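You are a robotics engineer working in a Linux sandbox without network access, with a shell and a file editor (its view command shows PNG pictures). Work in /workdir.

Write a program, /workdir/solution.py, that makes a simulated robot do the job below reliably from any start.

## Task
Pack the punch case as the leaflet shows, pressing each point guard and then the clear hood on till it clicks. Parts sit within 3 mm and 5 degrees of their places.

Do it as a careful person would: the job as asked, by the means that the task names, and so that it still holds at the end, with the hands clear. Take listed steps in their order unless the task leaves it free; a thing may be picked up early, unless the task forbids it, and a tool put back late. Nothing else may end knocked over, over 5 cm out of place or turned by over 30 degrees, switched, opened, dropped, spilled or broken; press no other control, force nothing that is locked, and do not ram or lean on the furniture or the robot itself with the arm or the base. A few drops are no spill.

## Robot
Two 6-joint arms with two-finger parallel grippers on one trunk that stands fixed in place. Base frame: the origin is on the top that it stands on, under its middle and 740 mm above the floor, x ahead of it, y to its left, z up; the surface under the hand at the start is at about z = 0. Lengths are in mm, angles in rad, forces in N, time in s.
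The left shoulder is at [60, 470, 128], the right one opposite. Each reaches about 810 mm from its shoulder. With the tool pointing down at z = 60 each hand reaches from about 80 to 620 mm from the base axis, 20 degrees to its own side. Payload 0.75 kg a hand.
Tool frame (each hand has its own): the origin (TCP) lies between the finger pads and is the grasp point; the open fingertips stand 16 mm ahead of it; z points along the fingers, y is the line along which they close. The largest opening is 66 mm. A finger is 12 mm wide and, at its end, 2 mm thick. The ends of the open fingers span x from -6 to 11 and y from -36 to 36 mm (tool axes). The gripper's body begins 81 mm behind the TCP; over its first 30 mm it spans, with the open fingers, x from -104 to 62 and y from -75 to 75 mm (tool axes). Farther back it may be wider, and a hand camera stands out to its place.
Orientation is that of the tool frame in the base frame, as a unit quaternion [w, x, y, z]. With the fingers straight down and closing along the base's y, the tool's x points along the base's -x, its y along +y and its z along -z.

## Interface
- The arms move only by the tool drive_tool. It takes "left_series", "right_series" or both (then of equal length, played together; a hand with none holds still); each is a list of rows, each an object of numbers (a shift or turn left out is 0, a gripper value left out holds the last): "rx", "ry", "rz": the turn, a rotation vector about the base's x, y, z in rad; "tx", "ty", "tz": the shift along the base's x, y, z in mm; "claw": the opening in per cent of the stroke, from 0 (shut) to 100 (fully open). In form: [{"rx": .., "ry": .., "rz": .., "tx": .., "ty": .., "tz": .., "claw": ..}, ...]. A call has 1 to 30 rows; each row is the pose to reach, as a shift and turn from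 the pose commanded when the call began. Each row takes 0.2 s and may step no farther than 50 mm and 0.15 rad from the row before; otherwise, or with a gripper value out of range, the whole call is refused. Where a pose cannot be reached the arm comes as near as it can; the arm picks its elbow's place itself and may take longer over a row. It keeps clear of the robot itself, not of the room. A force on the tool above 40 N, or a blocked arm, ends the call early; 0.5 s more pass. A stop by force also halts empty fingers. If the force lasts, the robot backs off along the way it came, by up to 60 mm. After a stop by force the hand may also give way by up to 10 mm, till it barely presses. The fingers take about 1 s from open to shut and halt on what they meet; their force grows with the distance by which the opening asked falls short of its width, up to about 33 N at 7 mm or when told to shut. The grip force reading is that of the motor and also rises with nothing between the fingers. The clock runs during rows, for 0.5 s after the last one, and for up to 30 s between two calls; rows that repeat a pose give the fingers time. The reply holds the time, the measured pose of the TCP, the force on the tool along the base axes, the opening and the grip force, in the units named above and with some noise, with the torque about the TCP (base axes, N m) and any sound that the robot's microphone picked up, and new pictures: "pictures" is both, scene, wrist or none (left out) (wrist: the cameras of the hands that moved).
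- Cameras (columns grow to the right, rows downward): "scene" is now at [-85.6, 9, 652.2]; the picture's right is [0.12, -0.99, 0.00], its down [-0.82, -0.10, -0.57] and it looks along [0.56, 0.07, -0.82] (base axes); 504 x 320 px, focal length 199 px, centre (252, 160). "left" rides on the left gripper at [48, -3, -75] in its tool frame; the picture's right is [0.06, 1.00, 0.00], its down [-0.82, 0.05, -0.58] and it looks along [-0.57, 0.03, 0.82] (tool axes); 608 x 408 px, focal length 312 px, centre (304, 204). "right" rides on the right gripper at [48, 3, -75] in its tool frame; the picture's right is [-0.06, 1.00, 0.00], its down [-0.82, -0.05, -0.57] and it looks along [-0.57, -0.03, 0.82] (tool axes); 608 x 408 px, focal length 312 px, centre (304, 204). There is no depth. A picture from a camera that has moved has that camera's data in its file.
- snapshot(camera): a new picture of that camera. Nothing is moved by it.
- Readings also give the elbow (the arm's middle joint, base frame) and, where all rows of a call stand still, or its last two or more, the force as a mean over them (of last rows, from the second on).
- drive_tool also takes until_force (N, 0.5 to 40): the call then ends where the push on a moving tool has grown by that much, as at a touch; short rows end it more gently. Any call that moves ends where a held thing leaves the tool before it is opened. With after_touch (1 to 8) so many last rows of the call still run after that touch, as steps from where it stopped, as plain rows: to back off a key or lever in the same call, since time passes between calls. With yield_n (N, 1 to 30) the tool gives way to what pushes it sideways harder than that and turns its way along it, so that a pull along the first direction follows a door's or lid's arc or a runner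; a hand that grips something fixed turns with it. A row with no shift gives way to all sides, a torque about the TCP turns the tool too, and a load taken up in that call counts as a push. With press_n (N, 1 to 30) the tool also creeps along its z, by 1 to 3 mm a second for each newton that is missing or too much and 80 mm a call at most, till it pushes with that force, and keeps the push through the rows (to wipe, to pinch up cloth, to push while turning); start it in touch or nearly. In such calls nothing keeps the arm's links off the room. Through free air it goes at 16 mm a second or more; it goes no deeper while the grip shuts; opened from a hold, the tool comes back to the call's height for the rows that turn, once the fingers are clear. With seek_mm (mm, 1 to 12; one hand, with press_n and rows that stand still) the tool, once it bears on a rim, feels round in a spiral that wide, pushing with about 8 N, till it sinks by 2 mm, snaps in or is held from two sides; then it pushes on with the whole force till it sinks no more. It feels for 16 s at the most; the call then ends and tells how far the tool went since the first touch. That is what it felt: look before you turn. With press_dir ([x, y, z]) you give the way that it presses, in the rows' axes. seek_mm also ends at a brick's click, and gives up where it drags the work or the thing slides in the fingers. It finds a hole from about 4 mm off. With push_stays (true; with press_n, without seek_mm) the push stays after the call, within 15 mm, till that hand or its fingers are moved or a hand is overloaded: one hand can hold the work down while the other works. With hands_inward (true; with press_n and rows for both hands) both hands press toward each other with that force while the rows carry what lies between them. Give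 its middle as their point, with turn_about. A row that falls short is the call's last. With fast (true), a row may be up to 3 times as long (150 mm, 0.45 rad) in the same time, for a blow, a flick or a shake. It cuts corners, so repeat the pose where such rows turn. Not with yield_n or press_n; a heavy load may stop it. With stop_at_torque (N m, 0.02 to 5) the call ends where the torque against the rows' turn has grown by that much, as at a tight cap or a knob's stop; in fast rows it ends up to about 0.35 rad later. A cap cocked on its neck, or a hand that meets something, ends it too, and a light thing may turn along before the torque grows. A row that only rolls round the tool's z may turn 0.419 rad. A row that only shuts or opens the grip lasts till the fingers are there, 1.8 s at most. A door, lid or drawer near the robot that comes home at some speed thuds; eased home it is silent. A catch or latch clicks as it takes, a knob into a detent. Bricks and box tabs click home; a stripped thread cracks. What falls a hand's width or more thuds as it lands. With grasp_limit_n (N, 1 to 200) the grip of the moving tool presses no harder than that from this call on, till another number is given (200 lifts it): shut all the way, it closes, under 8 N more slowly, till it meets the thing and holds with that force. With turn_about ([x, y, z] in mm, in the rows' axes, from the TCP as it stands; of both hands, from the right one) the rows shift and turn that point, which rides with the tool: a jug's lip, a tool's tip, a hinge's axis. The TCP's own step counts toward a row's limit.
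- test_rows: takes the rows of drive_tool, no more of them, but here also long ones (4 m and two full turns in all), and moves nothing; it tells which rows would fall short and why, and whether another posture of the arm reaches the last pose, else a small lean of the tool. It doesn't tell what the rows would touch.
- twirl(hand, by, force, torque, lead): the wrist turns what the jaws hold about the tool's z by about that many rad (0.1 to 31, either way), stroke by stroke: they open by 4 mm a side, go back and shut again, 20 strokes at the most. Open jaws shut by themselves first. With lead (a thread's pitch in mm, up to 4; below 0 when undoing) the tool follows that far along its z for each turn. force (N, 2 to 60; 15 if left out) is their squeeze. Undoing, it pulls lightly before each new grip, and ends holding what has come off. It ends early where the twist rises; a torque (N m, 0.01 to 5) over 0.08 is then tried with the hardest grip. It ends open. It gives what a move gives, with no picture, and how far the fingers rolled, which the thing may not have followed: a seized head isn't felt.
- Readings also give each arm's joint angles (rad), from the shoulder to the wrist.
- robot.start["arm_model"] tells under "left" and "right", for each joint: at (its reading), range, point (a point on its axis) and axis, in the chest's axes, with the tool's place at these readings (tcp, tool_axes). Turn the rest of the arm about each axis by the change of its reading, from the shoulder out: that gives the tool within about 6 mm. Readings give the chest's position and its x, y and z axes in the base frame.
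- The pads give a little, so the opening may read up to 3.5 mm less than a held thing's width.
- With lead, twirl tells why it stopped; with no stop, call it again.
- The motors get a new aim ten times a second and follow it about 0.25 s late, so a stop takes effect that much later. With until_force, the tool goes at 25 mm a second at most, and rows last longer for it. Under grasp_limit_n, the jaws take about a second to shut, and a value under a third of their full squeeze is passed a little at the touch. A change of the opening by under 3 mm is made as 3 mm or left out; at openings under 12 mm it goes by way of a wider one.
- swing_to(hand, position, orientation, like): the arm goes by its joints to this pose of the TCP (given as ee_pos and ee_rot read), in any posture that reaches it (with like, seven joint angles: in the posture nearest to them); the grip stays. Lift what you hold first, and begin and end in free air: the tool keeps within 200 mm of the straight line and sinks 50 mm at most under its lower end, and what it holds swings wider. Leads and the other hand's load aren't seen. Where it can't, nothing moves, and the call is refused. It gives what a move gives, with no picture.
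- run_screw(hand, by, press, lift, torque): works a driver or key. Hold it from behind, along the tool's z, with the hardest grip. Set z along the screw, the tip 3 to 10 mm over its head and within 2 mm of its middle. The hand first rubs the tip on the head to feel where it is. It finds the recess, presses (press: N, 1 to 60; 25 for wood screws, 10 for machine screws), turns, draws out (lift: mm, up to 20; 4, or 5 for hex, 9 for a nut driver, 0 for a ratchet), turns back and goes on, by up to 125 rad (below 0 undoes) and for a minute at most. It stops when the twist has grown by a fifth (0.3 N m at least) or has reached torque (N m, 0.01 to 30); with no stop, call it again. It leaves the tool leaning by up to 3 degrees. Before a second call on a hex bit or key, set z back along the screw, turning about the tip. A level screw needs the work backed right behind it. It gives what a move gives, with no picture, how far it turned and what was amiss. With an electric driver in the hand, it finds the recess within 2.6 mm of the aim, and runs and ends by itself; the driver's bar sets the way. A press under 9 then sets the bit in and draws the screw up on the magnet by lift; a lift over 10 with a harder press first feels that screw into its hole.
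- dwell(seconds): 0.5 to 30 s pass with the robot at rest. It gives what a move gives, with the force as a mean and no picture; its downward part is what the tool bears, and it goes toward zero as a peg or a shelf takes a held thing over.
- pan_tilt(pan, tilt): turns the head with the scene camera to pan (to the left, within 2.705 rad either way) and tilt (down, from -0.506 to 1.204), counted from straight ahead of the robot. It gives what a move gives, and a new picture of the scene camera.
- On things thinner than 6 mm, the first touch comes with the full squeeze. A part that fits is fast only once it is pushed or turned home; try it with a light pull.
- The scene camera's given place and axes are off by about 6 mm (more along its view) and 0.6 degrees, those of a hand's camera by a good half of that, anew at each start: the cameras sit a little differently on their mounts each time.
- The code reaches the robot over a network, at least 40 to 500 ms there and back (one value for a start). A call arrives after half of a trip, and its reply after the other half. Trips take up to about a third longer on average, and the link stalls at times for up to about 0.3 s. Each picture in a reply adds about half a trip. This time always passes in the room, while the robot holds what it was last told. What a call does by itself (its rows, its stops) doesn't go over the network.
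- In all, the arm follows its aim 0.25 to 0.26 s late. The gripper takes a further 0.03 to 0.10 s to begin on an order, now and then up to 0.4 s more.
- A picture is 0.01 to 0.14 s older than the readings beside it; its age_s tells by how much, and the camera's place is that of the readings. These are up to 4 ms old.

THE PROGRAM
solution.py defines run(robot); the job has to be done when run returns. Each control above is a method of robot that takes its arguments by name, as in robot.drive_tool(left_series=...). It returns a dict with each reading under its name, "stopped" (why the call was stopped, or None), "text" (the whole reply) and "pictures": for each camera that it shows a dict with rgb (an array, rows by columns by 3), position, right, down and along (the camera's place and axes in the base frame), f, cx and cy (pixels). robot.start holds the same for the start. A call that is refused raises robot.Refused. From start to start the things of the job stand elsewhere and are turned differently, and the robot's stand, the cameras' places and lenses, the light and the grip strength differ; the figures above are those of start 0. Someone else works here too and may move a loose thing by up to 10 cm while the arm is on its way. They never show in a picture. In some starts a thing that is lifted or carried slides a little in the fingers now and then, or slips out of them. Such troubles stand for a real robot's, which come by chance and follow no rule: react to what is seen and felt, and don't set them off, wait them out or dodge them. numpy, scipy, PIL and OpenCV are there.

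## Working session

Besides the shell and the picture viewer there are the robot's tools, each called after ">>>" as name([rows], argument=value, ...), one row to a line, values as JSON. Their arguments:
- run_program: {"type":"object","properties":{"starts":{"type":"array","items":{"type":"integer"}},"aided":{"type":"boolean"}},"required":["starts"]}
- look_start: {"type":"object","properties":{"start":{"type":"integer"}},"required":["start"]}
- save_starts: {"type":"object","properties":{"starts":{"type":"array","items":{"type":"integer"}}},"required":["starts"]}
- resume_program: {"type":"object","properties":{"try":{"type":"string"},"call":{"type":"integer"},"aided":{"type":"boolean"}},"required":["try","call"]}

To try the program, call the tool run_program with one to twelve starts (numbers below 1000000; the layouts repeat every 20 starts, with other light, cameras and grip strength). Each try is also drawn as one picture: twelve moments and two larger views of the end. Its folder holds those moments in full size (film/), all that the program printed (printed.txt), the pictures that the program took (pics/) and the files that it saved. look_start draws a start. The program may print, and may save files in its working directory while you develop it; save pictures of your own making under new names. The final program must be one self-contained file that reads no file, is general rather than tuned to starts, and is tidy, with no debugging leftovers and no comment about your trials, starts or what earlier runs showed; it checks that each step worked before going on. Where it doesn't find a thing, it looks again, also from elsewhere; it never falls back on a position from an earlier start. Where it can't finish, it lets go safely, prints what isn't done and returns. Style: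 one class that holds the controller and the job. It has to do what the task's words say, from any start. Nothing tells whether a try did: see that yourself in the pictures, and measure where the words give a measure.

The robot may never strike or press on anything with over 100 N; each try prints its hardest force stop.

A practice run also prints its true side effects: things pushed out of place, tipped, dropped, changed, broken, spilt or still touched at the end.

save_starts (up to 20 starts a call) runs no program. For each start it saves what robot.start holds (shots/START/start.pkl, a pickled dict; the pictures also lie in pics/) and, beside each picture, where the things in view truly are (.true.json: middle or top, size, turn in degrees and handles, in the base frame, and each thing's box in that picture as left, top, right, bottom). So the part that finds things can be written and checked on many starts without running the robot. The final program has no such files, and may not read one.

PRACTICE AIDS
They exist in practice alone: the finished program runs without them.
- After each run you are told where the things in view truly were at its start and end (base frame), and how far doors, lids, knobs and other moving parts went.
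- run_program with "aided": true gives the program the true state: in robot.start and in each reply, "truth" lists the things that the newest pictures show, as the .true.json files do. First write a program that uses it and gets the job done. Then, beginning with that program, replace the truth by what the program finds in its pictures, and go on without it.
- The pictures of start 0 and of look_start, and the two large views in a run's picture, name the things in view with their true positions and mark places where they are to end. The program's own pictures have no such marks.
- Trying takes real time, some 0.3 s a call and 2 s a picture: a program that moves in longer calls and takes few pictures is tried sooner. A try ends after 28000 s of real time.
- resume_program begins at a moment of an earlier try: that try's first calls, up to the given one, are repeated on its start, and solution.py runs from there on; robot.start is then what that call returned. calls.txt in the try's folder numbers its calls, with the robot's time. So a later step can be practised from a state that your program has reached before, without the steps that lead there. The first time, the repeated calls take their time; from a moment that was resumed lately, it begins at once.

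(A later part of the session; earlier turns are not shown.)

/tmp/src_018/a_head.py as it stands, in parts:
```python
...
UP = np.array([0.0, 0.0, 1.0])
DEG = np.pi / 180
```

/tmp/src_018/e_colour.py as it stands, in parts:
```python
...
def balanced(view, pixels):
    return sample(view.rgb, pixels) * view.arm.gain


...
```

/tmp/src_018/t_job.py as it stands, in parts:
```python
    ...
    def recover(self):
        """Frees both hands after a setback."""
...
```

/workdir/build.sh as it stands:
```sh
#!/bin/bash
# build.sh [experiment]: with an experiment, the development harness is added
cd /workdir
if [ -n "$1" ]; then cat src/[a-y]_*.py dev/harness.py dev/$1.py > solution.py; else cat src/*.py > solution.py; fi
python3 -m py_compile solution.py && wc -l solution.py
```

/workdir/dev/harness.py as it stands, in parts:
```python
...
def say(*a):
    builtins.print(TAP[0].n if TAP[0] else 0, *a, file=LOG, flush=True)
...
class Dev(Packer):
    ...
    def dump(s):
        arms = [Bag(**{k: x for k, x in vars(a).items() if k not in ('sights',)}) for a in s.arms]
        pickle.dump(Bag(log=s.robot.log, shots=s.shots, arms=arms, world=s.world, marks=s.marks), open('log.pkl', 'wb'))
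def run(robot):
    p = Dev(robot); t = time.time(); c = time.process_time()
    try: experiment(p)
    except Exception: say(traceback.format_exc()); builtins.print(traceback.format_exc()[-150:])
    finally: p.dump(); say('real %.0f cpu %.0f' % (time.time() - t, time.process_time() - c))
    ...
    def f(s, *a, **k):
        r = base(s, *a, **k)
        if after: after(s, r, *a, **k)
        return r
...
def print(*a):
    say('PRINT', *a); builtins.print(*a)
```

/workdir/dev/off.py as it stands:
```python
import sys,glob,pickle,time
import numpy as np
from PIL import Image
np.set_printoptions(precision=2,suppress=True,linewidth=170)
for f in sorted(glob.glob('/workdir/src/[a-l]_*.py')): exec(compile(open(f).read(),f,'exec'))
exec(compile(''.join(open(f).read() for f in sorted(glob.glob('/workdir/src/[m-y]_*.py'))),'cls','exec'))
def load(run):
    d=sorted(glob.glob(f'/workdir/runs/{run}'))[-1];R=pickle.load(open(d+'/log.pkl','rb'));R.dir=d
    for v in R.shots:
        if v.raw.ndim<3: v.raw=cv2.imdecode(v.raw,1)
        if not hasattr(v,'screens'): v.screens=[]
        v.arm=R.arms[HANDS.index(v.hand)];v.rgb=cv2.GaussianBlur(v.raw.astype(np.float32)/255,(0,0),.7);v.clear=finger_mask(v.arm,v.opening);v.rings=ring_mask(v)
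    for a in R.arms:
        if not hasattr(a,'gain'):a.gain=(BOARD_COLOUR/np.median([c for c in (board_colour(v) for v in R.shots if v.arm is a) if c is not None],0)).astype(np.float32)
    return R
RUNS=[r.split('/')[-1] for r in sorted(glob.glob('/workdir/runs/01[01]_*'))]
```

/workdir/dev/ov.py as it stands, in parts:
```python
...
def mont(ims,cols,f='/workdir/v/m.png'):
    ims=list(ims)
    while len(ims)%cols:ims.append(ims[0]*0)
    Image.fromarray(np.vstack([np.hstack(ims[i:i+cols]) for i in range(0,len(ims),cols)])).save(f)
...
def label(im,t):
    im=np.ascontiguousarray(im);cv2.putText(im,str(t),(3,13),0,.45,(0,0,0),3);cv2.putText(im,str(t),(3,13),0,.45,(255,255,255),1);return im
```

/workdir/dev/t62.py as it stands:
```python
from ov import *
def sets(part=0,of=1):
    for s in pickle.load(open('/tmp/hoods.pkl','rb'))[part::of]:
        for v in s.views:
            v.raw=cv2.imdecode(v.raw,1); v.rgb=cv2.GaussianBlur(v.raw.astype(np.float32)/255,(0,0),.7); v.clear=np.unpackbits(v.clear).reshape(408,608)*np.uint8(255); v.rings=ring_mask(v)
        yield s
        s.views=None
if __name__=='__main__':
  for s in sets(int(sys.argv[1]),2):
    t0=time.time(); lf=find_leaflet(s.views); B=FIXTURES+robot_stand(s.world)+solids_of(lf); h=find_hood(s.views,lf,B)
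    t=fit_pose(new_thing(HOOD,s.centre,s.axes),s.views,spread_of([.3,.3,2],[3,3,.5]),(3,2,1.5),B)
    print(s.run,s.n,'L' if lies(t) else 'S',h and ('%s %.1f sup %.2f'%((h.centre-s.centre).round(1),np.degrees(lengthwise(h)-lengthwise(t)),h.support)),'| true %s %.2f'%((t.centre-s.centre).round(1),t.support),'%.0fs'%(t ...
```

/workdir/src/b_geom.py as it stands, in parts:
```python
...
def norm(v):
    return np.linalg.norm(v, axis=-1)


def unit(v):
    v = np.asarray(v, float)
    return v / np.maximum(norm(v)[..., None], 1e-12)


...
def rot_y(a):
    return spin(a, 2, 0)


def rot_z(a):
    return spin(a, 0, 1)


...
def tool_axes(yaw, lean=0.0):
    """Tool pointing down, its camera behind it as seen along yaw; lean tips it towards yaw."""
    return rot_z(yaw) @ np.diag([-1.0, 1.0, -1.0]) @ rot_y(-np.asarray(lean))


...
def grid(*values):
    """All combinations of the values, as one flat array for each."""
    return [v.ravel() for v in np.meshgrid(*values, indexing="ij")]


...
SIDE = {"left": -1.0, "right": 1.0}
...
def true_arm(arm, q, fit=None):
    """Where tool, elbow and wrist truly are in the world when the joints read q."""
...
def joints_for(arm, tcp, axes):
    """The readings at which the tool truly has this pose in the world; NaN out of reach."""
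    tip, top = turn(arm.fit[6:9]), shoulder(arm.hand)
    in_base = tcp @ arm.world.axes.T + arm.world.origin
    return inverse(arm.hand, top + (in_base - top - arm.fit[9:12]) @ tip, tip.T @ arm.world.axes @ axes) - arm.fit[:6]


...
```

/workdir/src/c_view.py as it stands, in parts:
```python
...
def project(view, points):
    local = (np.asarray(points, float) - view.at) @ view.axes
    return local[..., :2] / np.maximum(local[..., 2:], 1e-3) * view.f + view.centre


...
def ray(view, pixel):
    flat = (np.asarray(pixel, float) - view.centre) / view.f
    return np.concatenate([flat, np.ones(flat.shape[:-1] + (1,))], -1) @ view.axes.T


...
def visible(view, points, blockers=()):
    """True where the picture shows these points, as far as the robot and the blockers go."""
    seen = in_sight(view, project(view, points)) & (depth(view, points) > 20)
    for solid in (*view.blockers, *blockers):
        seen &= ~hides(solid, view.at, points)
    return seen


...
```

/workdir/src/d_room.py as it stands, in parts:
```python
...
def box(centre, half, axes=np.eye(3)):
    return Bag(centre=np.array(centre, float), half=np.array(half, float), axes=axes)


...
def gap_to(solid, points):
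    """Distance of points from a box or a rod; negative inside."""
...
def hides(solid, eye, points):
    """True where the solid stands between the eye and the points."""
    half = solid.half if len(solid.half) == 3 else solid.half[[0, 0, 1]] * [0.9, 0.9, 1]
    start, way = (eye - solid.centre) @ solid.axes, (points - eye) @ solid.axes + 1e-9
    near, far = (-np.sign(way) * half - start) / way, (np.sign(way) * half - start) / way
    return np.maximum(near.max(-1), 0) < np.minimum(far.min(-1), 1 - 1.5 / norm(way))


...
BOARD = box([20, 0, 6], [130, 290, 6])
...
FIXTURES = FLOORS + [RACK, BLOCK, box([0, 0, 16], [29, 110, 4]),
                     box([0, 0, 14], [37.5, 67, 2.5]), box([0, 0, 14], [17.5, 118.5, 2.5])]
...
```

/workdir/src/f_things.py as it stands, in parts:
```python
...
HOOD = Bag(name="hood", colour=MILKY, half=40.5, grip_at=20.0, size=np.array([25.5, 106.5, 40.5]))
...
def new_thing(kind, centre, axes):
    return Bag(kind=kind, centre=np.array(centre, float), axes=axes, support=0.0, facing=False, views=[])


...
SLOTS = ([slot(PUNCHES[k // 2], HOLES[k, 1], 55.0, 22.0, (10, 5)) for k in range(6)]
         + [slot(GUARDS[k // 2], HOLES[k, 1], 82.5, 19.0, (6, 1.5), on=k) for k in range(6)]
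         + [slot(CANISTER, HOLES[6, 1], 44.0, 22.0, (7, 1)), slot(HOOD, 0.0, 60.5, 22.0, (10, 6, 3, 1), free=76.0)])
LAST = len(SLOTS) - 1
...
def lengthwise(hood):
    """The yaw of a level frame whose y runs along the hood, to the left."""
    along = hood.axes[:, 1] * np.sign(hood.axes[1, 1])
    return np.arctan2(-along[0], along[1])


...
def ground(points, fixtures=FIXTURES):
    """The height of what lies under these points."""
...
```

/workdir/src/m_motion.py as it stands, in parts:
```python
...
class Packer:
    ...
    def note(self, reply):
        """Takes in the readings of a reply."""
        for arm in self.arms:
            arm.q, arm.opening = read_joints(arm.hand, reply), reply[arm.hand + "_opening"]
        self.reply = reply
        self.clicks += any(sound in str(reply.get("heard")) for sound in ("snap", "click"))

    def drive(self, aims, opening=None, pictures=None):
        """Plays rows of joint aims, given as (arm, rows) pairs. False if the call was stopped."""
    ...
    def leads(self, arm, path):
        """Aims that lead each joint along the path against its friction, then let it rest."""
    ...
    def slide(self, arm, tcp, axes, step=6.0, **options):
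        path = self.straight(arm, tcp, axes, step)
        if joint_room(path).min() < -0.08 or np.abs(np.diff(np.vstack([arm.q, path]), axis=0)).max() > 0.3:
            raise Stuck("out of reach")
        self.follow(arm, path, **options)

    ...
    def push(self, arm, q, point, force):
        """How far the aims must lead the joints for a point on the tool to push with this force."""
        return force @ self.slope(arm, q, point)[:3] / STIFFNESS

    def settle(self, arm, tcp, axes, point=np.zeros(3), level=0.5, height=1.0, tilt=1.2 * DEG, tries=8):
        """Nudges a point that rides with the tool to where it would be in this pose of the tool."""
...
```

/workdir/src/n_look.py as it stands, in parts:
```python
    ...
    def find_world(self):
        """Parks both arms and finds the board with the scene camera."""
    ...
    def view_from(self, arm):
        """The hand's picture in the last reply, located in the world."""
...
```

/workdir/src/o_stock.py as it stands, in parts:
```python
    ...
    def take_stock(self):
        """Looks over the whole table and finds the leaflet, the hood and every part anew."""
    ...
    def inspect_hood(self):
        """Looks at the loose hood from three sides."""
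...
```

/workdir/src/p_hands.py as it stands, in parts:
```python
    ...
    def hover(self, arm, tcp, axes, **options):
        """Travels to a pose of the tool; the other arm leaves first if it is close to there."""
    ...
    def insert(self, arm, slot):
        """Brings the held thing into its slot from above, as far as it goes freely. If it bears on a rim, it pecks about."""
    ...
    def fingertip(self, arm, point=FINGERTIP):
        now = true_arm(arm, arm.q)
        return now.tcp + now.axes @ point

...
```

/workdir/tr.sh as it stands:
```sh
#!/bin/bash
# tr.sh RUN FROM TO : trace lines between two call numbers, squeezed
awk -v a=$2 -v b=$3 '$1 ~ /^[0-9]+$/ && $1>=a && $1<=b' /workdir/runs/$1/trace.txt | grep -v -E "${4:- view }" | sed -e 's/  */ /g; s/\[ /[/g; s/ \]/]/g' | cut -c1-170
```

```bash
cd /workdir; cat > dev/t68.py <<'E'
from ov import *
R=load('023_start14')
L=rot_z(-0.17); f=lambda x,y:(x/.77+100,y/.77+20)
P={(45,'left'):[f(93,52),f(258,78)],(45,'right'):[f(66,79),f(214,53)],(47,'left'):[(228,70),(435,102)],(47,'right'):[(185,97),(370,65)],(49,'left'):[(236,65),(437,87)],(49,'right'):[(183,89),(367,64)],
(51,'left'):[f(158,45),f(305,30)],(51,'right'):[f(18,35),f(153,48)],(55,'left'):[f(138,58),f(262,8)],(55,'right'):[f(176,58),f(70,10)],(59,'left'):[f(117,66),f(200,14)],(59,'right'):[f(193,68),f(118,11)]}
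for v in R.shots:
    if (v.n,v.hand) not in P: continue
    a=true_arm(v.arm,v.q,v.fit); tip=a.tcp+a.axes@np.array([-3,0,15.5]); d=ray(v,np.array(P[v.n,v.hand],float))
    p=v.at+d*(((tip-v.at)@L[:,1])/(d@L[:,1]))[:,None]; r=(p-tip)@L
    print(v.n,v.hand,r[0,[0,2]],r[1,[0,2]],'len %.0f'%norm(r[0]-r[1]),'z',p[:,2],'fingers',*[((w*12*a.axes[:,1])@L).round(1) for w in (-1,1)])
E
python3 dev/t68.py
```

```text
45 left [-36.68 -28.68] [ 39.43 -29.51] len 76 z [15.23 14.4 ] fingers [-11.9  -0.    1.6] [11.9  0.  -1.6]
45 right [ 39.22 -31.73] [-38.18 -33.25] len 77 z [16.06 14.54] fingers [11.9  0.1 -1.5] [-11.9  -0.1   1.5]
47 left [-36.62 -37.  ] [ 39.19 -38.41] len 76 z [15.6  14.19] fingers [-11.9  -0.    1.6] [11.9  0.  -1.6]
47 right [ 39.53 -44.55] [-38.07 -46.61] len 78 z [15.02 12.96] fingers [11.9  0.1 -1.4] [-11.9  -0.1   1.4]
49 left [-34.77 -40.32] [ 39.78 -46.45] len 75 z [20.96 14.83] fingers [-11.9  -0.    1.7] [11.9  0.  -1.7]
49 right [ 40.51 -48.94] [-36.85 -47.41] len 77 z [20.24 21.77] fingers [11.9  0.1 -1.4] [-11.9  -0.1   1.4]
51 left [ -8.95 -39.4 ] [ 63.1  -67.28] len 77 z [32.59  4.71] fingers [-11.9  -0.1   1.8] [11.9  0.1 -1.8]
51 right [ 66.79 -69.25] [ -7.67 -42.99] len 79 z [12.12 38.38] fingers [11.9 -0.1 -1.5] [-11.9   0.1   1.5]
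55 left [-16.56 -29.35] [ 40.71 -78.25] len 75 z [62.89 13.99] fingers [-11.9  -0.1   1.8] [11.9  0.1 -1.8]
55 right [-18.16 -33.57] [ 36.56 -82.31] len 73 z [71.03 22.29] fingers [11.9 -0.1 -1.5] [-11.9   0.1   1.5]
59 left [-24.5  -22.93] [  8.96 -65.29] len 54 z [94.79 52.43] fingers [-11.9  -0.1   1.7] [11.9  0.1 -1.7]
59 right [-25.36 -25.71] [  8.35 -75.22] len 60 z [100.    50.49] fingers [11.9 -0.1 -1.5] [-11.9   0.1   1.5]
```

```bash
cd /workdir; python3 - <<'E'
import pickle,sys
sys.path.insert(0,'dev')
import json,glob
f=sorted(glob.glob('shots/14/pics/*.true.json'))[0]
d=json.load(open(f)); print(type(d)); 
for t in (d if isinstance(d,list) else d.get('things',d)):
    if 'hood' in str(t) or 'foot' in str(t): print(t)
E
cat > dev/x_pinch.py <<'E'
def truth_hood(p):
    t = [t for t in p.reply.get('truth') or [] if 'hood' in t.get('name', '')]
    return t and {k: v for k, v in t[0].items() if k not in ('name', 'box', 'size', 'boxes')}
def experiment(p):
    p.packed = {k: new_thing(s.kind, s.centre, s.axes) for k, s in enumerate(SLOTS[:LAST])}; p.done = set(range(LAST))
    p.find_world(); p.take_stock()
    for name, opening, lean, twist, force in VARIANTS:
      try:
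        hood = p.inspect_hood(); L = rot_z(lengthwise(hood))
        def pose(arm, out, up):
            s = SIDE[arm.hand]; ax = L @ tool_axes(s * np.pi / 2, lean * DEG) @ rot_z(s * twist * DEG)
            inward = s * L[:, 1]
            if twist: tip = np.array([4, -np.sign(ax[:, 1] @ inward) * opening / 2, 15.5])
            else: tip = np.array([-2., 0, 15.5])
            arm.tip = tip
            return hood.centre + (4 + up) * UP - (106.5 + out) * inward - ax @ tip, ax
        def both(outs, ups, forces, pictures=None):
            aims = []; n = len(outs); f = np.interp(np.arange(n + 4), [0, n], forces)
            for arm in p.arms:
                path = np.array([joints_for(arm, *pose(arm, o, u)) for o, u in zip(outs, ups)])
                pushes = np.array([p.push(arm, q, arm.tip, SIDE[arm.hand] * L[:, 1]) for q in path])
                aims.append((arm, p.leads(arm, path)[0] + f[:, None] * pushes[[0, *range(n), -1, -1, -1]]))
            p.drive(aims, pictures=pictures)
            tips = [(p.fingertip(a, a.tip) - hood.centre) @ L for a in p.arms]
            say('  both', forces, ups[-1], *tips, p.reply['left_ft_force'], p.reply['right_ft_force'], p.reply['clock'], truth_hood(p) if pictures else '')
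            if pictures:
                for a in p.arms: p.view_from(a)
        say('VARIANT', name, opening, lean, twist, force)
        for arm in p.arms: p.hover(arm, *pose(arm, 15, 55), opening=opening)
        for arm in p.arms:
            p.slide(arm, *pose(arm, 12, 2)); p.settle(arm, *pose(arm, 7, 0), arm.tip, 1.5, 1.5, 1.5 * DEG)
        z = np.zeros(6)
        both(np.linspace(6, 0, 6), z, (0, 0)); both(z, z, (0, force), 'wrist')
        both(z, np.linspace(3, 16, 6), (force, force), 'wrist')
        p.note(p.robot.drive_tool(left_series=[{'tx': 0}] * 15, right_series=[{'tx': 0}] * 15, pictures='wrist')); say('  wait', p.reply['clock'], truth_hood(p))
        both(z, np.linspace(13, -2, 6), (force, force), 'wrist'); both(z, z, (force, 0)); both(np.linspace(1, 15, 6), z, (0, 0))
        for arm in p.arms:
            arm.aim_known = False; p.slide(arm, *pose(arm, 15, 55))
      except p.troubles as t:
        say('FAILED', traceback.format_exc()[-300:]); p.recover()
VARIANTS = [('open', 24, 32, 0, 18), ('shut', 0, 32, 0, 25), ('steep', 0, 50, 0, 18), ('pad', 66, 27, -90, 18), ('pad2', 66, 27, 90, 18)]
E
./build.sh x_pinch
```

```text
<class 'dict'>
{'name': 'small order punch', 'centre': [264.0, 167.0, 48.0], 'size': [14.0, 14.0, 70.0], 'yaw': -90.0, 'tilt': 0, 'foot_top_z': [13.0, 83.0]}
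{'name': 'small order punch', 'centre': [316.0, 215.0, 48.0], 'size': [14.0, 14.0, 70.0], 'yaw': -90.0, 'tilt': 0, 'foot_top_z': [13.0, 83.0], 'box': [372, 46, 406, 77]}
{'name': 'medium order punch', 'centre': [264.0, 263.0, 48.0], 'size': [17.0, 17.0, 70.0], 'yaw': -90.0, 'tilt': 0, 'foot_top_z': [13.0, 83.0]}
{'name': 'medium order punch', 'centre': [316.0, 167.0, 48.0], 'size': [17.0, 17.0, 70.0], 'yaw': -90.0, 'tilt': 0, 'foot_top_z': [13.0, 83.0], 'box': [313, 42, 337, 77]}
{'name': 'large order punch', 'centre': [382.0, 164.0, 47.0], 'size': [20.0, 20.0, 70.0], 'yaw': -118.0, 'tilt': 0, 'foot_top_z': [12.0, 82.0], 'box': [305, 117, 328, 166]}
{'name': 'large order punch', 'centre': [365.0, 342.0, 10.0], 'size': [20.0, 20.0, 70.0], 'yaw': 2.0, 'tilt': 90, 'foot_top_z': [-2.0, 22.0], 'box': [461, 104, 544, 126]}
{'name': 'silica gel canister', 'centre': [281.0, -136.0, 36.0], 'size': [22.0, 22.0, 48.0], 'yaw': 113.0, 'tilt': 0, 'foot_top_z': [12.0, 60.0]}
{'name': 'red point guard', 'centre': [153.0, -253.0, 7.0], 'size': [14.0, 14.0, 23.0], 'yaw': -179.0, 'tilt': 90, 'foot_top_z': [0.0, 14.0]}
{'name': 'red point guard', 'centre': [216.0, -48.0, 19.0], 'size': [14.0, 14.0, 23.0], 'yaw': -164.0, 'tilt': 90, 'foot_top_z': [12.0, 26.0]}
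{'name': 'yellow point guard', 'centre': [193.0, -93.0, 20.0], 'size': [17.0, 17.0, 23.0], 'yaw': -140.0, 'tilt': 90, 'foot_top_z': [12.0, 29.0]}
{'name': 'yellow point guard', 'centre': [433.0, -195.0, 20.0], 'size': [17.0, 17.0, 23.0], 'yaw': 134.0, 'tilt': 90, 'foot_top_z': [12.0, 29.0]}
{'name': 'green point guard', 'centre': [249.0, -248.0, 24.0], 'size': [20.0, 20.0, 23.0], 'yaw': 89.0, 'tilt': 0, 'foot_top_z': [12.0, 35.0]}
{'name': 'green point guard', 'centre': [328.0, -184.0, 24.0], 'size': [20.0, 20.0, 23.0], 'yaw': -118.0, 'tilt': 0, 'foot_top_z': [12.0, 35.0]}
{'name': 'clear case hood', 'centre': [395.0, -46.0, 38.0], 'size': [213.0, 51.0, 81.0], 'yaw': -99.0, 'tilt': 90, 'foot_top_z': [12.0, 63.0], 'box': [0, 75, 211, 212]}
{'name': 'case foot', 'centre': [290.0, 10.0, 27.0], 'size': [220.0, 58.0, 30.0], 'yaw': -90.0, 'tilt': 0, 'foot_top_z': [12.0, 42.0], 'box': [0, 0, 267, 55]}
{'name': 'punch case board', 'centre': [310.0, 10.0, 11.0], 'size': [580.0, 260.0, 22.0], 'yaw': -90.0, 'tilt': 0, 'foot_top_z': [0.0, 22.0], 'box': [0, 0, 495, 182]}
2377 solution.py
```

>>> resume_program(try="018_start14", call=704, aided=true)

```text
start 14: the program ran to its end; ended at 3426 s after 155 calls; force stops 1, the hardest at 40 N; side effects: none; picture: runs/024_start14/film.png
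truly, at the start (base frame, mm): small order punch middle [264.0, 167.0, 48.0], turned -90.0 degrees; small order punch middle [316.0, 215.0, 48.0], turned -90.0 degrees; medium order punch middle [264.0, 263.0, 48.0], turned -90.0 degrees; medium order punch middle [316.0, 167.0, 48.0], turned -90.0 degrees; large order punch middle [382.0, 164.0, 47.0], turned -118.0 degrees; large order punch middle [365.0, 342.0, 10.0], turned 2.0 degrees; silica gel canister middle [281.0, -136.0, 36.0], turned 113.0 degrees; red point guard middle [153.0, -253.0, 7.0], turned -179.0 degrees; red point guard middle [216.0, -48.0, 19.0], turned -164.0 degrees; yellow point guard middle [193.0, -93.0, 20.0], turned -140.0 degrees; yellow point guard middle [433.0, -195.0, 20.0], turned 134.0 degrees; green point guard middle [249.0, -248.0, 24.0], turned 89.0 degrees; green point guard middle [328.0, -184.0, 24.0], turned -118.0 degrees; clear case hood middle [395.0, -46.0, 38.0], turned -99.0 degrees; case foot middle [290.0, 10.0, 27.0], turned -90.0 degrees; punch case board middle [310.0, 10.0, 11.0], turned -90.0 degrees
truly, at the end (base frame, mm): small order punch middle [290.0, 68.0, 55.0], turned -119.0 degrees; small order punch middle [290.0, 97.0, 55.0], turned -73.0 degrees; medium order punch middle [290.0, 10.0, 55.0], turned -108.0 degrees; medium order punch middle [290.0, 39.0, 55.0], turned -99.0 degrees; large order punch middle [290.0, -19.0, 55.0], turned -139.0 degrees; large order punch middle [290.0, -48.0, 55.0], turned 110.0 degrees; silica gel canister middle [291.0, -77.0, 44.0], turned 136.0 degrees; red point guard middle [290.0, 68.0, 83.0], turned -55.0 degrees; red point guard middle [290.0, 97.0, 83.0], turned 139.0 degrees; yellow point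 guard middle [290.0, 39.0, 83.0], turned -92.0 degrees; yellow point guard middle [290.0, 10.0, 83.0], turned -82.0 degrees; green point guard middle [290.0, -48.0, 83.0], turned 111.0 degrees; green point guard middle [290.0, -19.0, 83.0], turned -104.0 degrees; clear case hood middle [407.0, -28.0, 38.0], turned -101.0 degrees; punch case leaflet middle [574.0, 29.0, 133.0], turned -91.0 degrees; punch case board middle [310.0, 10.0, 11.0], turned -90.0 degrees
```

```bash
cd /workdir; ./tr.sh 024_start14 28 200 ' view |settle' | sed -e "s/'centre': //; s/'foot_top_z'://; s/'yaw': /y/; s/'tilt': /t/" | cut -c1-220; grep -A3 FAILED runs/024_start14/trace.txt | head -20
```

```text
28 IN 13 False [1.83 -0.19 0.71] tilt 1.9 sup 0.35/734
28 stock leaflet [266. 20. 136.] [0.5 -0. 0.9] 0.86
28 stock hood [108. -46. 37.] [1. -0.2 -0.] 0.94
33 hood [107.74 -44.53 37.11] [0.99 -0.17 -0.] yaw -9.5 sup 0.85
33 VARIANT open 24 32 0 18
41 both (0, 0) 0.0 [0.29 107.4 3.17] [1.11 -107.7 3.65] [-6.1, 4.7, -1.8] [-2.5, -3.4, -1.6] 2992.1 
42 both (0, 18) 0.0 [0.25 107.08 3.89] [-0.68 -107.56 1.9] [-3.3, 25.3, -0.8] [-12.1, -26.7, -3.3] 2995.1 {[398.0, -35.0, 38.0], y-100.0, t90, 'foo
43 both (18, 18) 16.0 [-0.37 107.97 12.17] [1.07 -106.58 16.22] [-3.1, 24.5, -4.1] [-0.9, -16.9, -1.3] 2998.5 {[398.0, -34.0, 38.0], y-99.0, t90, '
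44 wait 3003.0 {[398.0, -34.0, 38.0], y-99.0, t90,  [12.0, 63.0]}
45 both (18, 18) -2.0 [0.97 108.46 4.25] [2.25 -106.26 4.32] [-0.5, 22.4, 0.0] [-4.7, -22.1, 0.2] 3006.4 {[399.0, -34.0, 38.0], y-99.0, t90, 'foot_
46 both (18, 0) 0.0 [0.72 108.09 4.14] [0.22 -106.53 4.07] [4.6, -1.7, 0.6] [-0.7, -3.0, 0.2] 3009.8 
47 both (0, 0) 0.0 [-0.91 121.7 -3.09] [-1.32 -121.07 2.05] [8.6, -5.8, -2.3] [1.1, 3.1, -3.6] 3012.7 
58 hood [108.57 -43.55 37.1] [0.99 -0.17 -0.] yaw -9.6 sup 1.08
58 VARIANT shut 0 32 0 25
65 both (0, 0) 0.0 [0.79 107.28 4.99] [-0.19 -107.94 2.14] [-4.6, 4.6, -0.7] [-4.3, -5.0, 0.2] 3078.7 
66 STOPPED stopped in row 10 (left hand): the force on the tool passed its limit at 40 N (the readings are from after the stop); the commanded pose is now the measured on
66 both (0, 25) 0.0 [2.29 108.79 4.3] [1.26 -106.32 5.12] [-0.4, 1.0, 0.2] [5.8, 2.3, 3.4] 3081.6 {[399.0, -32.0, 38.0], y-100.0, t90, 'foot_top_z'
67 both (25, 25) 16.0 [10.45 110.77 24.23] [2.31 -103.83 22.78] [14.5, 22.3, -3.5] [-1.9, -25.2, -2.5] 3085.3 {[402.0, -30.0, 39.0], y-101.0, t90, 
68 wait 3089.8 {[402.0, -29.0, 39.0], y-101.0, t91,  [12.0, 66.0]}
69 both (25, 25) -2.0 [10.48 113.08 15.54] [3.76 -101.66 14.09] [-2.4, 36.4, -2.1] [-6.5, -27.2, 0.1] 3093.2 {[402.0, -28.0, 38.0], y-101.0, t90, '
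70 both (25, 0) 0.0 [6.02 107.88 15.04] [1.42 -107.7 8.99] [-5.3, 6.5, -2.4] [-1.0, -4.0, -1.0] 3096.6 
71 both (0, 0) 0.0 [2.85 119.56 11.06] [1.17 -118.45 8.91] [0.2, 0.2, -3.3] [6.2, 4.0, -3.0] 3099.6 
82 hood [110.98 -43.65 36.78] [0.98 -0.19 -0.] yaw -11.1 sup 1.14
82 VARIANT steep 0 50 0 18
91 both (0, 0) 0.0 [-1.34 107.94 2.51] [0.98 -107.14 2.68] [-8.8, 6.4, -1.6] [0.4, -2.1, -0.8] 3176.7 
92 both (0, 18) 0.0 [-0.13 107.69 1.25] [-1. -107.03 2.05] [7.9, 17.8, -3.7] [-11.9, -23.6, -0.3] 3179.6 {[401.0, -33.0, 38.0], y-101.0, t90, 'foot
93 both (18, 18) 16.0 [-1.71 108.03 13.39] [-0.94 -106.69 18.16] [-0.4, 22.0, -4.2] [-0.1, -15.8, -2.0] 3183.1 {[402.0, -33.0, 38.0], y-101.0, t90,
94 wait 3187.6 {[402.0, -33.0, 38.0], y-101.0, t90,  [12.0, 63.0]}
95 both (18, 18) -2.0 [0.54 108.82 2.98] [2.36 -106. 4.24] [1.5, 23.5, 0.6] [2.3, -17.5, 0.4] 3191.2 {[402.0, -32.0, 38.0], y-101.0, t90, 'foot_top
96 both (18, 0) 0.0 [0.54 108.38 3.38] [-1.6 -106.87 2.74] [1.4, 0.6, -0.5] [-5.4, -1.9, -3.0] 3194.6 
97 both (0, 0) 0.0 [-2.21 121.35 -1.35] [-1.7 -121.94 2.8] [-4.0, 2.2, -3.3] [-0.5, -1.5, -4.3] 3197.6 
108 hood [111.75 -42.6 36.64] [0.98 -0.19 -0.01] yaw -10.8 sup 1.03
108 VARIANT pad 66 27 -90 18
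117 both (0, 0) 0.0 [-0.22 107. 2.89] [-0.7 -107.64 5.85] [0.5, 0.7, -0.4] [0.2, -0.2, 0.3] 3276.9 
118 both (0, 18) 0.0 [1.05 107.72 2.62] [1.86 -105.65 5.94] [2.4, 20.7, 2.4] [-0.4, -18.5, 2.1] 3279.9 {[404.0, -32.0, 38.0], y-100.0, t90, 'foot_t
119 both (18, 18) 16.0 [-0.04 106.86 10.6] [-0.56 -106.48 17.09] [-0.4, 22.2, -6.8] [-3.8, -18.6, -5.9] 3283.3 {[402.0, -32.0, 47.0], y-101.0, t90,
120 wait 3287.8 {[402.0, -32.0, 48.0], y-101.0, t90,  [21.0, 76.0]}
121 both (18, 18) -2.0 [2.45 107.36 2.89] [3.08 -105.94 6.07] [12.1, 14.0, 4.5] [-6.0, -20.7, 1.0] 3291.2 {[405.0, -32.0, 38.0], y-100.0, t90, 'foo
122 both (18, 0) 0.0 [-0.05 107.4 0.98] [-1.65 -106.54 3.63] [-1.7, 4.0, -2.3] [2.8, 2.8, -0.7] 3294.9 
123 both (0, 0) 0.0 [-1.17 119.53 -2.32] [-0.9 -122.01 2.27] [2.5, -3.4, -1.9] [-4.3, -3.2, -3.0] 3297.8 
137 hood [114.44 -37.86 37.46] [0.98 -0.18 -0.] yaw -10.3 sup 0.84
137 VARIANT pad2 66 27 90 18
146 both (0, 0) 0.0 [-1.09 108.81 3.87] [-0.13 -108.57 3.35] [-8.0, 6.9, -2.9] [-0.9, -2.0, -0.5] 3398.0 
147 both (0, 18) 0.0 [1.44 106.18 4.42] [0.08 -107.18 3.7] [1.0, 22.6, -2.7] [-0.6, -16.4, 1.3] 3401.1 {[407.0, -29.0, 38.0], y-101.0, t90, 'foot_t
148 both (18, 18) 16.0 [-0.23 106.54 11.69] [-0.81 -106.73 14.85] [0.6, 22.0, -5.6] [-1.9, -18.0, -3.2] 3404.5 {[405.0, -28.0, 47.0], y-100.0, t90,
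149 wait 3408.9 {[406.0, -28.0, 48.0], y-100.0, t90,  [20.0, 76.0]}
150 both (18, 18) -2.0 [3.61 107.25 5.03] [2.26 -106.18 3.74] [6.7, 17.5, 1.7] [3.8, -13.7, 3.9] 3412.3 {[409.0, -28.0, 38.0], y-101.0, t91, 'foot_
151 both (18, 0) 0.0 [2.1 106.53 4.58] [-0.72 -107.52 3.94] [4.1, -3.7, 0.7] [-9.4, -7.0, -4.2] 3415.8 
152 both (0, 0) 0.0 [0.67 121.1 0.07] [-1.14 -120.59 2.77] [11.4, -10.0, -0.7] [5.9, 5.3, 0.1] 3418.8 
154 real 285 cpu 48
```

```bash
cd /workdir; cat > dev/x_pinch.py <<'E'
def truth_hood(p):
    t = [t for t in p.reply.get('truth') or [] if 'hood' in t.get('name', '')]
    return t and '%s y%d t%d %s' % (t[0]['centre'], t[0]['yaw'], t[0]['tilt'], t[0]['foot_top_z'])
def experiment(p):
    p.packed = {k: new_thing(s.kind, s.centre, s.axes) for k, s in enumerate(SLOTS[:LAST])}; p.done = set(range(LAST))
    p.find_world(); p.take_stock()
    for name, lean, yaw, force, roll in VARIANTS:
      try:
        hood = p.inspect_hood(); L = rot_z(lengthwise(hood))
        def pose(arm, out, up, roll=0):
            s = SIDE[arm.hand]; ax = L @ rot_y(roll * DEG) @ tool_axes(s * (90 + yaw) * DEG, lean * DEG) @ rot_z(-s * np.pi / 2)
            inward = s * L[:, 1]
            arm.tip = np.array([4 + 4.5 * np.sign(ax[:, 0] @ inward) * (yaw != 0), -np.sign(ax[:, 1] @ inward) * 33, 15.5])
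            return hood.centre - 28 * L[:, 0] + up * UP - (106.5 + out) * inward - ax @ arm.tip, ax
        def both(outs, ups, forces, pictures=None, rolls=np.zeros(40)):
            aims = []; n = len(outs); f = np.interp(np.arange(n + 4), [0, n], forces)
            for arm in p.arms:
                path = np.array([joints_for(arm, *pose(arm, *a)) for a in zip(outs, ups, rolls)])
                pushes = np.array([p.push(arm, q, arm.tip, SIDE[arm.hand] * L[:, 1]) for q in path])
                aims.append((arm, p.leads(arm, path)[0] + f[:, None] * pushes[[0, *range(n), -1, -1, -1]]))
            p.drive(aims, pictures=pictures)
            tips = [((p.fingertip(a, a.tip) - hood.centre) @ L).round(1) for a in p.arms]
            say('  both', forces, ups[-1], rolls[n - 1], *tips, p.reply['left_ft_force'], p.reply['right_ft_force'], truth_hood(p) if pictures else '')
            if pictures:
                for a in p.arms: p.view_from(a)
        say('VARIANT', name, lean, yaw, force)
        for arm in p.arms: p.hover(arm, *pose(arm, 15, 55), opening=66)
        for arm in p.arms:
            p.slide(arm, *pose(arm, 12, 2)); p.settle(arm, *pose(arm, 7, 0), arm.tip, 1.5, 1.5, 1.5 * DEG)
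        z = np.zeros(6); F = (force, force)
        both(np.linspace(6, 0, 6), z, (0, 0)); both(z, z, (0, force))
        both(z, np.linspace(4, 24, 6), F, 'wrist')
        both(z, np.linspace(28, 48, 6), F, 'wrist')
        if roll:
            both(z, z + 48, F, 'wrist', np.linspace(3, roll, 6)); both(z, z + 48, F, 'wrist', np.linspace(roll - 3, 0, 6))
        both(np.zeros(10), np.linspace(44, -4, 10), F, 'wrist'); both(z, z, (force, 0)); both(np.linspace(1, 15, 6), z, (0, 0))
        for arm in p.arms:
            arm.aim_known = False; p.slide(arm, *pose(arm, 15, 55))
      except p.troubles as t:
        say('FAILED', traceback.format_exc()[-300:]); p.recover()
VARIANTS = [('line', 35, 0, 15, 18), ('corner', 35, 15, 15, 0), ('corner-', 35, -20, 9, 0), ('corner+', 35, 25, 7, 0)]
E
./build.sh x_pinch
```

```text
2377 solution.py
```

>>> resume_program(try="018_start14", call=704, aided=true)

```text
start 14: the program ran to its end; ended at 3185 s after 93 calls; force stops 0; side effects: none; picture: runs/025_start14/film.png
truly, at the start (base frame, mm): small order punch middle [264.0, 167.0, 48.0], turned -90.0 degrees; small order punch middle [316.0, 215.0, 48.0], turned -90.0 degrees; medium order punch middle [264.0, 263.0, 48.0], turned -90.0 degrees; medium order punch middle [316.0, 167.0, 48.0], turned -90.0 degrees; large order punch middle [382.0, 164.0, 47.0], turned -118.0 degrees; large order punch middle [365.0, 342.0, 10.0], turned 2.0 degrees; silica gel canister middle [281.0, -136.0, 36.0], turned 113.0 degrees; red point guard middle [153.0, -253.0, 7.0], turned -179.0 degrees; red point guard middle [216.0, -48.0, 19.0], turned -164.0 degrees; yellow point guard middle [193.0, -93.0, 20.0], turned -140.0 degrees; yellow point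 guard middle [433.0, -195.0, 20.0], turned 134.0 degrees; green point guard middle [249.0, -248.0, 24.0], turned 89.0 degrees; green point guard middle [328.0, -184.0, 24.0], turned -118.0 degrees; clear case hood middle [395.0, -46.0, 38.0], turned -99.0 degrees; case foot middle [290.0, 10.0, 27.0], turned -90.0 degrees; punch case board middle [310.0, 10.0, 11.0], turned -90.0 degrees
truly, at the end (base frame, mm): small order punch middle [290.0, 68.0, 55.0], turned -119.0 degrees; small order punch middle [290.0, 97.0, 55.0], turned -73.0 degrees; medium order punch middle [290.0, 10.0, 55.0], turned -108.0 degrees; medium order punch middle [290.0, 39.0, 55.0], turned -99.0 degrees; large order punch middle [290.0, -19.0, 55.0], turned -139.0 degrees; large order punch middle [290.0, -48.0, 55.0], turned 110.0 degrees; silica gel canister middle [291.0, -77.0, 44.0], turned 136.0 degrees; red point guard middle [290.0, 68.0, 83.0], turned -55.0 degrees; red point guard middle [290.0, 97.0, 83.0], turned 139.0 degrees; yellow point guard middle [290.0, 39.0, 83.0], turned -92.0 degrees; yellow point guard middle [290.0, 10.0, 83.0], turned -82.0 degrees; green point guard middle [290.0, -48.0, 83.0], turned 111.0 degrees; green point guard middle [290.0, -19.0, 83.0], turned -104.0 degrees; clear case hood middle [400.0, -36.0, 38.0], turned -100.0 degrees; case foot middle [290.0, 10.0, 27.0], turned -90.0 degrees; punch case leaflet middle [574.0, 29.0, 133.0], turned -91.0 degrees
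```

```bash
cd /workdir; ./tr.sh 025_start14 28 200 ' view |settle' | cut -c1-220; grep -A5 FAILED runs/025_start14/trace.txt | head -30
```

```text
28 IN 13 False [2.11 -0.72 0.6] tilt 1.7 sup 0.35/733
28 stock leaflet [266. 20. 136.] [0.5 -0. 0.9] 0.86
28 stock hood [108. -46. 37.] [1. -0.2 -0.] 0.93
33 hood [107.79 -44.61 37.2] [0.99 -0.16 -0.] yaw -9.5 sup 0.85
33 VARIANT line 35 0 15
40 both (0, 0) 0.0 0.0 [-27.1 107. 0.8] [-27.4 -108.1 -0.] [3.7, -4.0, 0.0] [3.3, 1.2, -0.9] 
41 both (0, 15) 0.0 0.0 [-31.2 107.5 -2.4] [-27.5 -105.9 0.5] [-6.5, 24.2, -2.1] [-8.8, -19.8, -1.6] 
42 both (15, 15) 24.0 0.0 [-31.3 107.6 12.1] [-28.6 -105.7 21.9] [10.3, 6.8, -3.6] [0.4, -13.1, -1.6] [397.0, -34.0, 55.0] y-100 t89 [25.0, 86.0]
43 both (15, 15) 48.0 0.0 [-28.2 106.8 35.] [-28. -107. 46.] [10.4, 11.2, -4.7] [-8.3, -20.5, -5.2] [399.0, -35.0, 79.0] y-100 t89 [48.0, 110.0]
44 both (15, 15) 48.0 18.0 [-29.1 106.5 47.7] [-28.9 -107.1 48.6] [-2.8, 20.6, -2.0] [-0.9, -16.6, 0.1] [397.0, -35.0, 77.0] y-100 t70 [38.0, 115.0]
45 both (15, 15) 48.0 0.0 [-28.9 107.7 35.4] [-26.1 -105.5 47.4] [10.8, 8.4, -4.5] [2.1, -13.1, -2.4] [400.0, -34.0, 78.0] y-100 t86 [45.0, 112.0]
46 both (15, 15) -4.0 0.0 [-27. 107.2 -1.9] [-25.3 -106.4 -0.1] [-5.8, 23.7, 0.3] [-5.1, -19.2, 1.9] [401.0, -35.0, 38.0] y-100 t90 [12.0, 63.0]
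47 both (15, 0) 0.0 0.0 [-26.9 106.9 0.3] [-27.7 -107.6 -0.2] [6.3, -4.8, 1.7] [1.3, 2.2, -1.1] 
48 both (0, 0) 0.0 0.0 [-30. 122.4 -7.8] [-29.6 -122.2 -1.2] [2.8, -2.8, -3.5] [5.6, 5.4, -0.7] 
59 hood [109.63 -45.49 36.73] [0.98 -0.18 0.] yaw -10.5 sup 1.20
59 VARIANT corner 35 15 15
59 FAILED call last):
59 SETBACK <run_path>.Stuck: out of reach ['hover']
60 grip 77.0 -> 66.0 0.1
61 grip 77.0 -> 66.0 0.1
65 hood [109.32 -46.53 36.66] [0.98 -0.18 -0.] yaw -10.6 sup 1.02
65 VARIANT corner- 35 -20 9
73 both (0, 0) 0.0 0.0 [-24.8 106.9 0.2] [-28.4 -108.6 -0.1] [2.8, 0.0, 0.5] [-4.1, -5.9, -1.5] 
74 both (0, 9) 0.0 0.0 [-27.1 108.9 -0.1] [-26.1 -105.9 0.2] [-3.4, 18.6, -0.8] [1.6, -5.5, 0.3] 
75 both (9, 9) 24.0 0.0 [-26.6 107.4 18.] [-28.1 -107.3 21.2] [11.2, 2.1, -1.3] [-2.7, -12.0, -3.6] [399.0, -36.0, 49.0] y-100 t73 [11.0, 86.0]
76 both (9, 9) 48.0 0.0 [-25.9 107.2 42.5] [-28.8 -107.6 44.2] [9.9, 5.2, -1.9] [-2.2, -12.0, -2.4] [392.0, -35.0, 59.0] y-101 t43 [12.0, 106.0]
77 both (9, 9) -4.0 0.0 [-24.6 107.8 -0.1] [-26.8 -107. -0.2] [-3.0, 17.2, 1.4] [1.2, -9.5, 3.6] [402.0, -36.0, 38.0] y-100 t90 [12.0, 63.0]
78 both (9, 0) 0.0 0.0 [-26.4 108.6 -0.4] [-27.8 -106.9 -0.1] [-1.5, 3.2, 0.3] [-0.7, 1.4, -1.5] 
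79 both (0, 0) 0.0 0.0 [-29.9 121.2 -4.6] [-28.4 -122. -3.] [0.2, 1.7, -3.7] [1.2, 0.6, -2.1] 
90 hood [110.41 -45.44 36.88] [0.98 -0.18 0.] yaw -10.3 sup 1.29
90 VARIANT corner+ 35 25 7
90 FAILED call last):
90 SETBACK <run_path>.Stuck: out of reach ['hover']
91 grip 77.0 -> 66.0 0.0
92 grip 77.0 -> 66.0 0.1
92 real 184 cpu 42
59 FAILED call last):
  File "solution.py", line 2363, in experiment
    for arm in p.arms: p.hover(arm, *pose(arm, 15, 55), opening=66)
                       ~~~~~~~^^^^^^^^^^^^^^^^^^^^^^^^^^^^^^^^^^^^^
  File "solution.py", line 1789, in hover
    raise Stuck("out of reach")
--
90 FAILED call last):
  File "solution.py", line 2363, in experiment
    for arm in p.arms: p.hover(arm, *pose(arm, 15, 55), opening=66)
                       ~~~~~~~^^^^^^^^^^^^^^^^^^^^^^^^^^^^^^^^^^^^^
  File "solution.py", line 1789, in hover
    raise Stuck("out of reach")
```

```bash
cd /workdir; cat > dev/t67.py <<'E'
from ov import *
R=load(sys.argv[1]); ns=eval(sys.argv[2])
ims=[label(v.raw.copy(),'%d %s'%(v.n,v.hand)) for v in R.shots if v.n in ns]
mont(ims,2)
E
python3 dev/t67.py 025_start14 "(75,76,77)"
```

```text
(no output)
```

View /workdir/v/m.png

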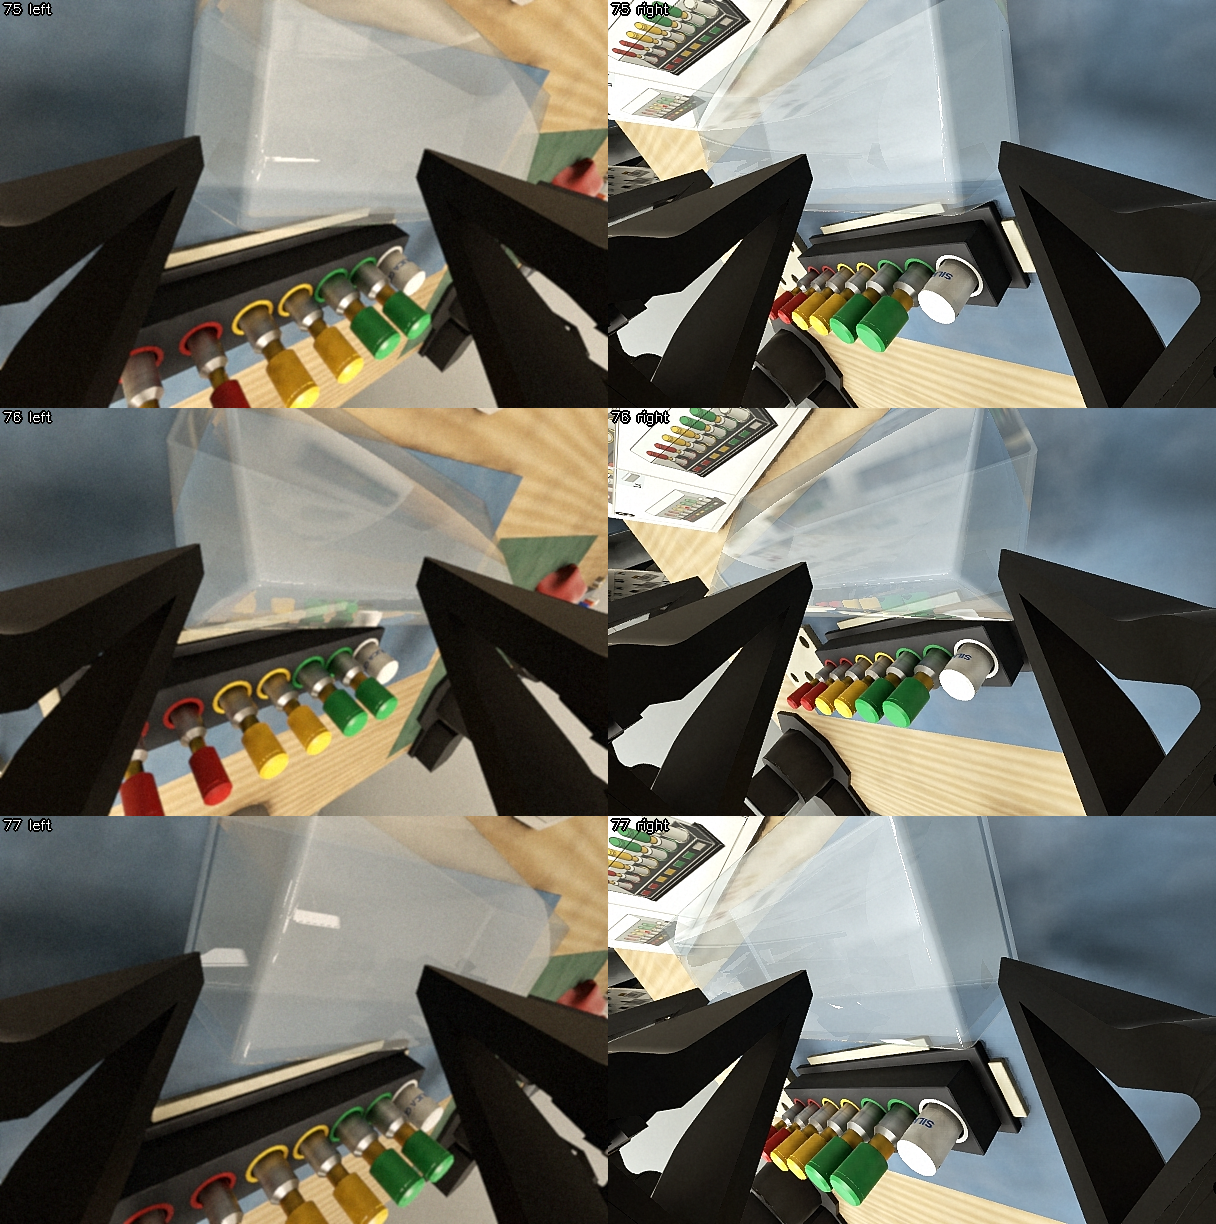

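```bash
cd /workdir; cat > dev/t69.py <<'E'
from t62 import *
TR={7:-1,9:-1,11:-1,14:-1,19:-1,5:1,6:1,15:1,17:1}
def regions(c,A,v):
    x,y=grid(np.arange(-150,151,2.5),np.arange(-170,171,2.5))
    P=c*[1,1,0]+x[:,None]*A[:,2]+y[:,None]*A[:,1]+12*UP
    P=P[(ground(P)==12)&(gap_to(BOARD,P-6*UP)<-4)]
    P=P[visible(v,P,FIXTURES[2:])]
    def thru(ctr,half): return hides(box(ctr,half,A),v.at,P-3*unit(v.at-P))
    inner,outer=thru(c,HOOD.size-[0,4,4]),thru(c,HOOD.size+4)
    f=[(thru(c+s*39.5*A[:,2],[21,102,.5]),thru(c+s*39.5*A[:,2],[29,110,3])) for s in (1,-1)]
    near=gap_to(box(c,HOOD.size,A),P)<45
    return P,dict(P=f[0][0]&~f[1][1],M=f[1][0]&~f[0][1],O=inner&~f[0][1]&~f[1][1],Z=~outer&near)
out=[]
for s in sets():
    k=int(s.run.split('start')[1])
    if abs(s.axes[2,2])>.5: continue
    A=s.axes*[1,1,1]
    if A[0,2]*TR[k]<0: A=A@rot_y(np.pi)   # z to closed side
    for i,v in enumerate(s.views):
        P,r=regions(s.centre,A,v)
        if min(r['O'].sum(),r['Z'].sum())<25: continue
        rgb=balanced(v,project(v,P)); med={n:np.median(rgb[m],0) for n,m in r.items() if m.sum()>=25}
        d=unit(v.at-s.centre)
        for n in 'PM':
            if n in med: out.append((k,s.run,i,n,(d@A[:,2])*(1 if n=='P' else -1),d[2],r[n].sum(),med[n],med['O'],med['Z']))
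pickle.dump(out,open('/tmp/side.pkl','wb')); print(len(out))
E
time python3 dev/t69.py; cat > dev/t70.py <<'E'
import pickle,numpy as np
np.set_printoptions(precision=2,suppress=True,linewidth=170)
o=pickle.load(open('/tmp/side.pkl','rb'))
ms={'r/b':lambda c:np.log(c[0]/c[2]),'b-r':lambda c:-(c[2]-c[0]),'r':lambda c:c[0],'g/b':lambda c:np.log(c[1]/c[2])}
for near in (1,0):
  for nm,f in ms.items():
    for n in 'PM':
        rows=[r for r in o if r[3]==n and (r[4]>0)==near and r[6]>60]
        x=np.array([(f(r[7])-f(r[9]))/(f(r[8])-f(r[9])) for r in rows]); y=np.array([(f(r[8])-f(r[9])) for r in rows])
        print('near' if near else 'far',nm,'closed' if n=='P' else 'open',len(x),np.percentile(x,[5,25,50,75,95]),np.percentile(y,[5,50,95]))
E
python3 dev/t70.py
```

```text
408
near r/b closed 158 [0.33 0.63 0.78 1.01 1.91] [0.07 0.2  0.27]
near r/b open 75 [0.62 0.71 0.8  1.02 1.4 ] [0.13 0.24 0.31]
near b-r closed 158 [0.76 1.09 1.27 1.77 4.05] [0.   0.05 0.08]
near b-r open 75 [0.66 0.8  0.89 0.95 1.17] [0.04 0.07 0.1 ]
near r closed 158 [-2.16 -0.09  0.09  0.42  1.73] [-0.02  0.15  0.27]
near r open 75 [-2.15  0.32  0.51  0.96  3.  ] [-0.02  0.14  0.26]
near g/b closed 158 [0.31 0.68 0.79 1.03 1.78] [0.03 0.09 0.12]
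near g/b open 75 [0.56 0.64 0.74 0.99 1.38] [0.04 0.1  0.14]
far r/b closed 30 [-0.11  0.8   0.94  0.98  1.83] [0.1  0.18 0.27]
far r/b open 119 [0.49 0.78 0.85 0.89 1.42] [0.1  0.21 0.28]
far b-r closed 30 [0.61 0.93 1.03 1.11 1.31] [0.02 0.06 0.08]
far b-r open 119 [-0.92  0.4   0.75  0.81  1.17] [0.01 0.05 0.08]
far r closed 30 [-1.78  0.54  0.82  1.25 12.11] [-0.    0.08  0.22]
far r open 119 [-0.14  0.79  0.85  0.91  2.36] [-0.01  0.17  0.28]
far g/b closed 30 [0.49 0.77 0.93 0.98 1.86] [0.04 0.08 0.12]
far g/b open 119 [0.28 0.73 0.83 0.87 1.36] [0.04 0.09 0.13]
real	0m19.524s
user	0m18.973s
sys	0m0.309s
```

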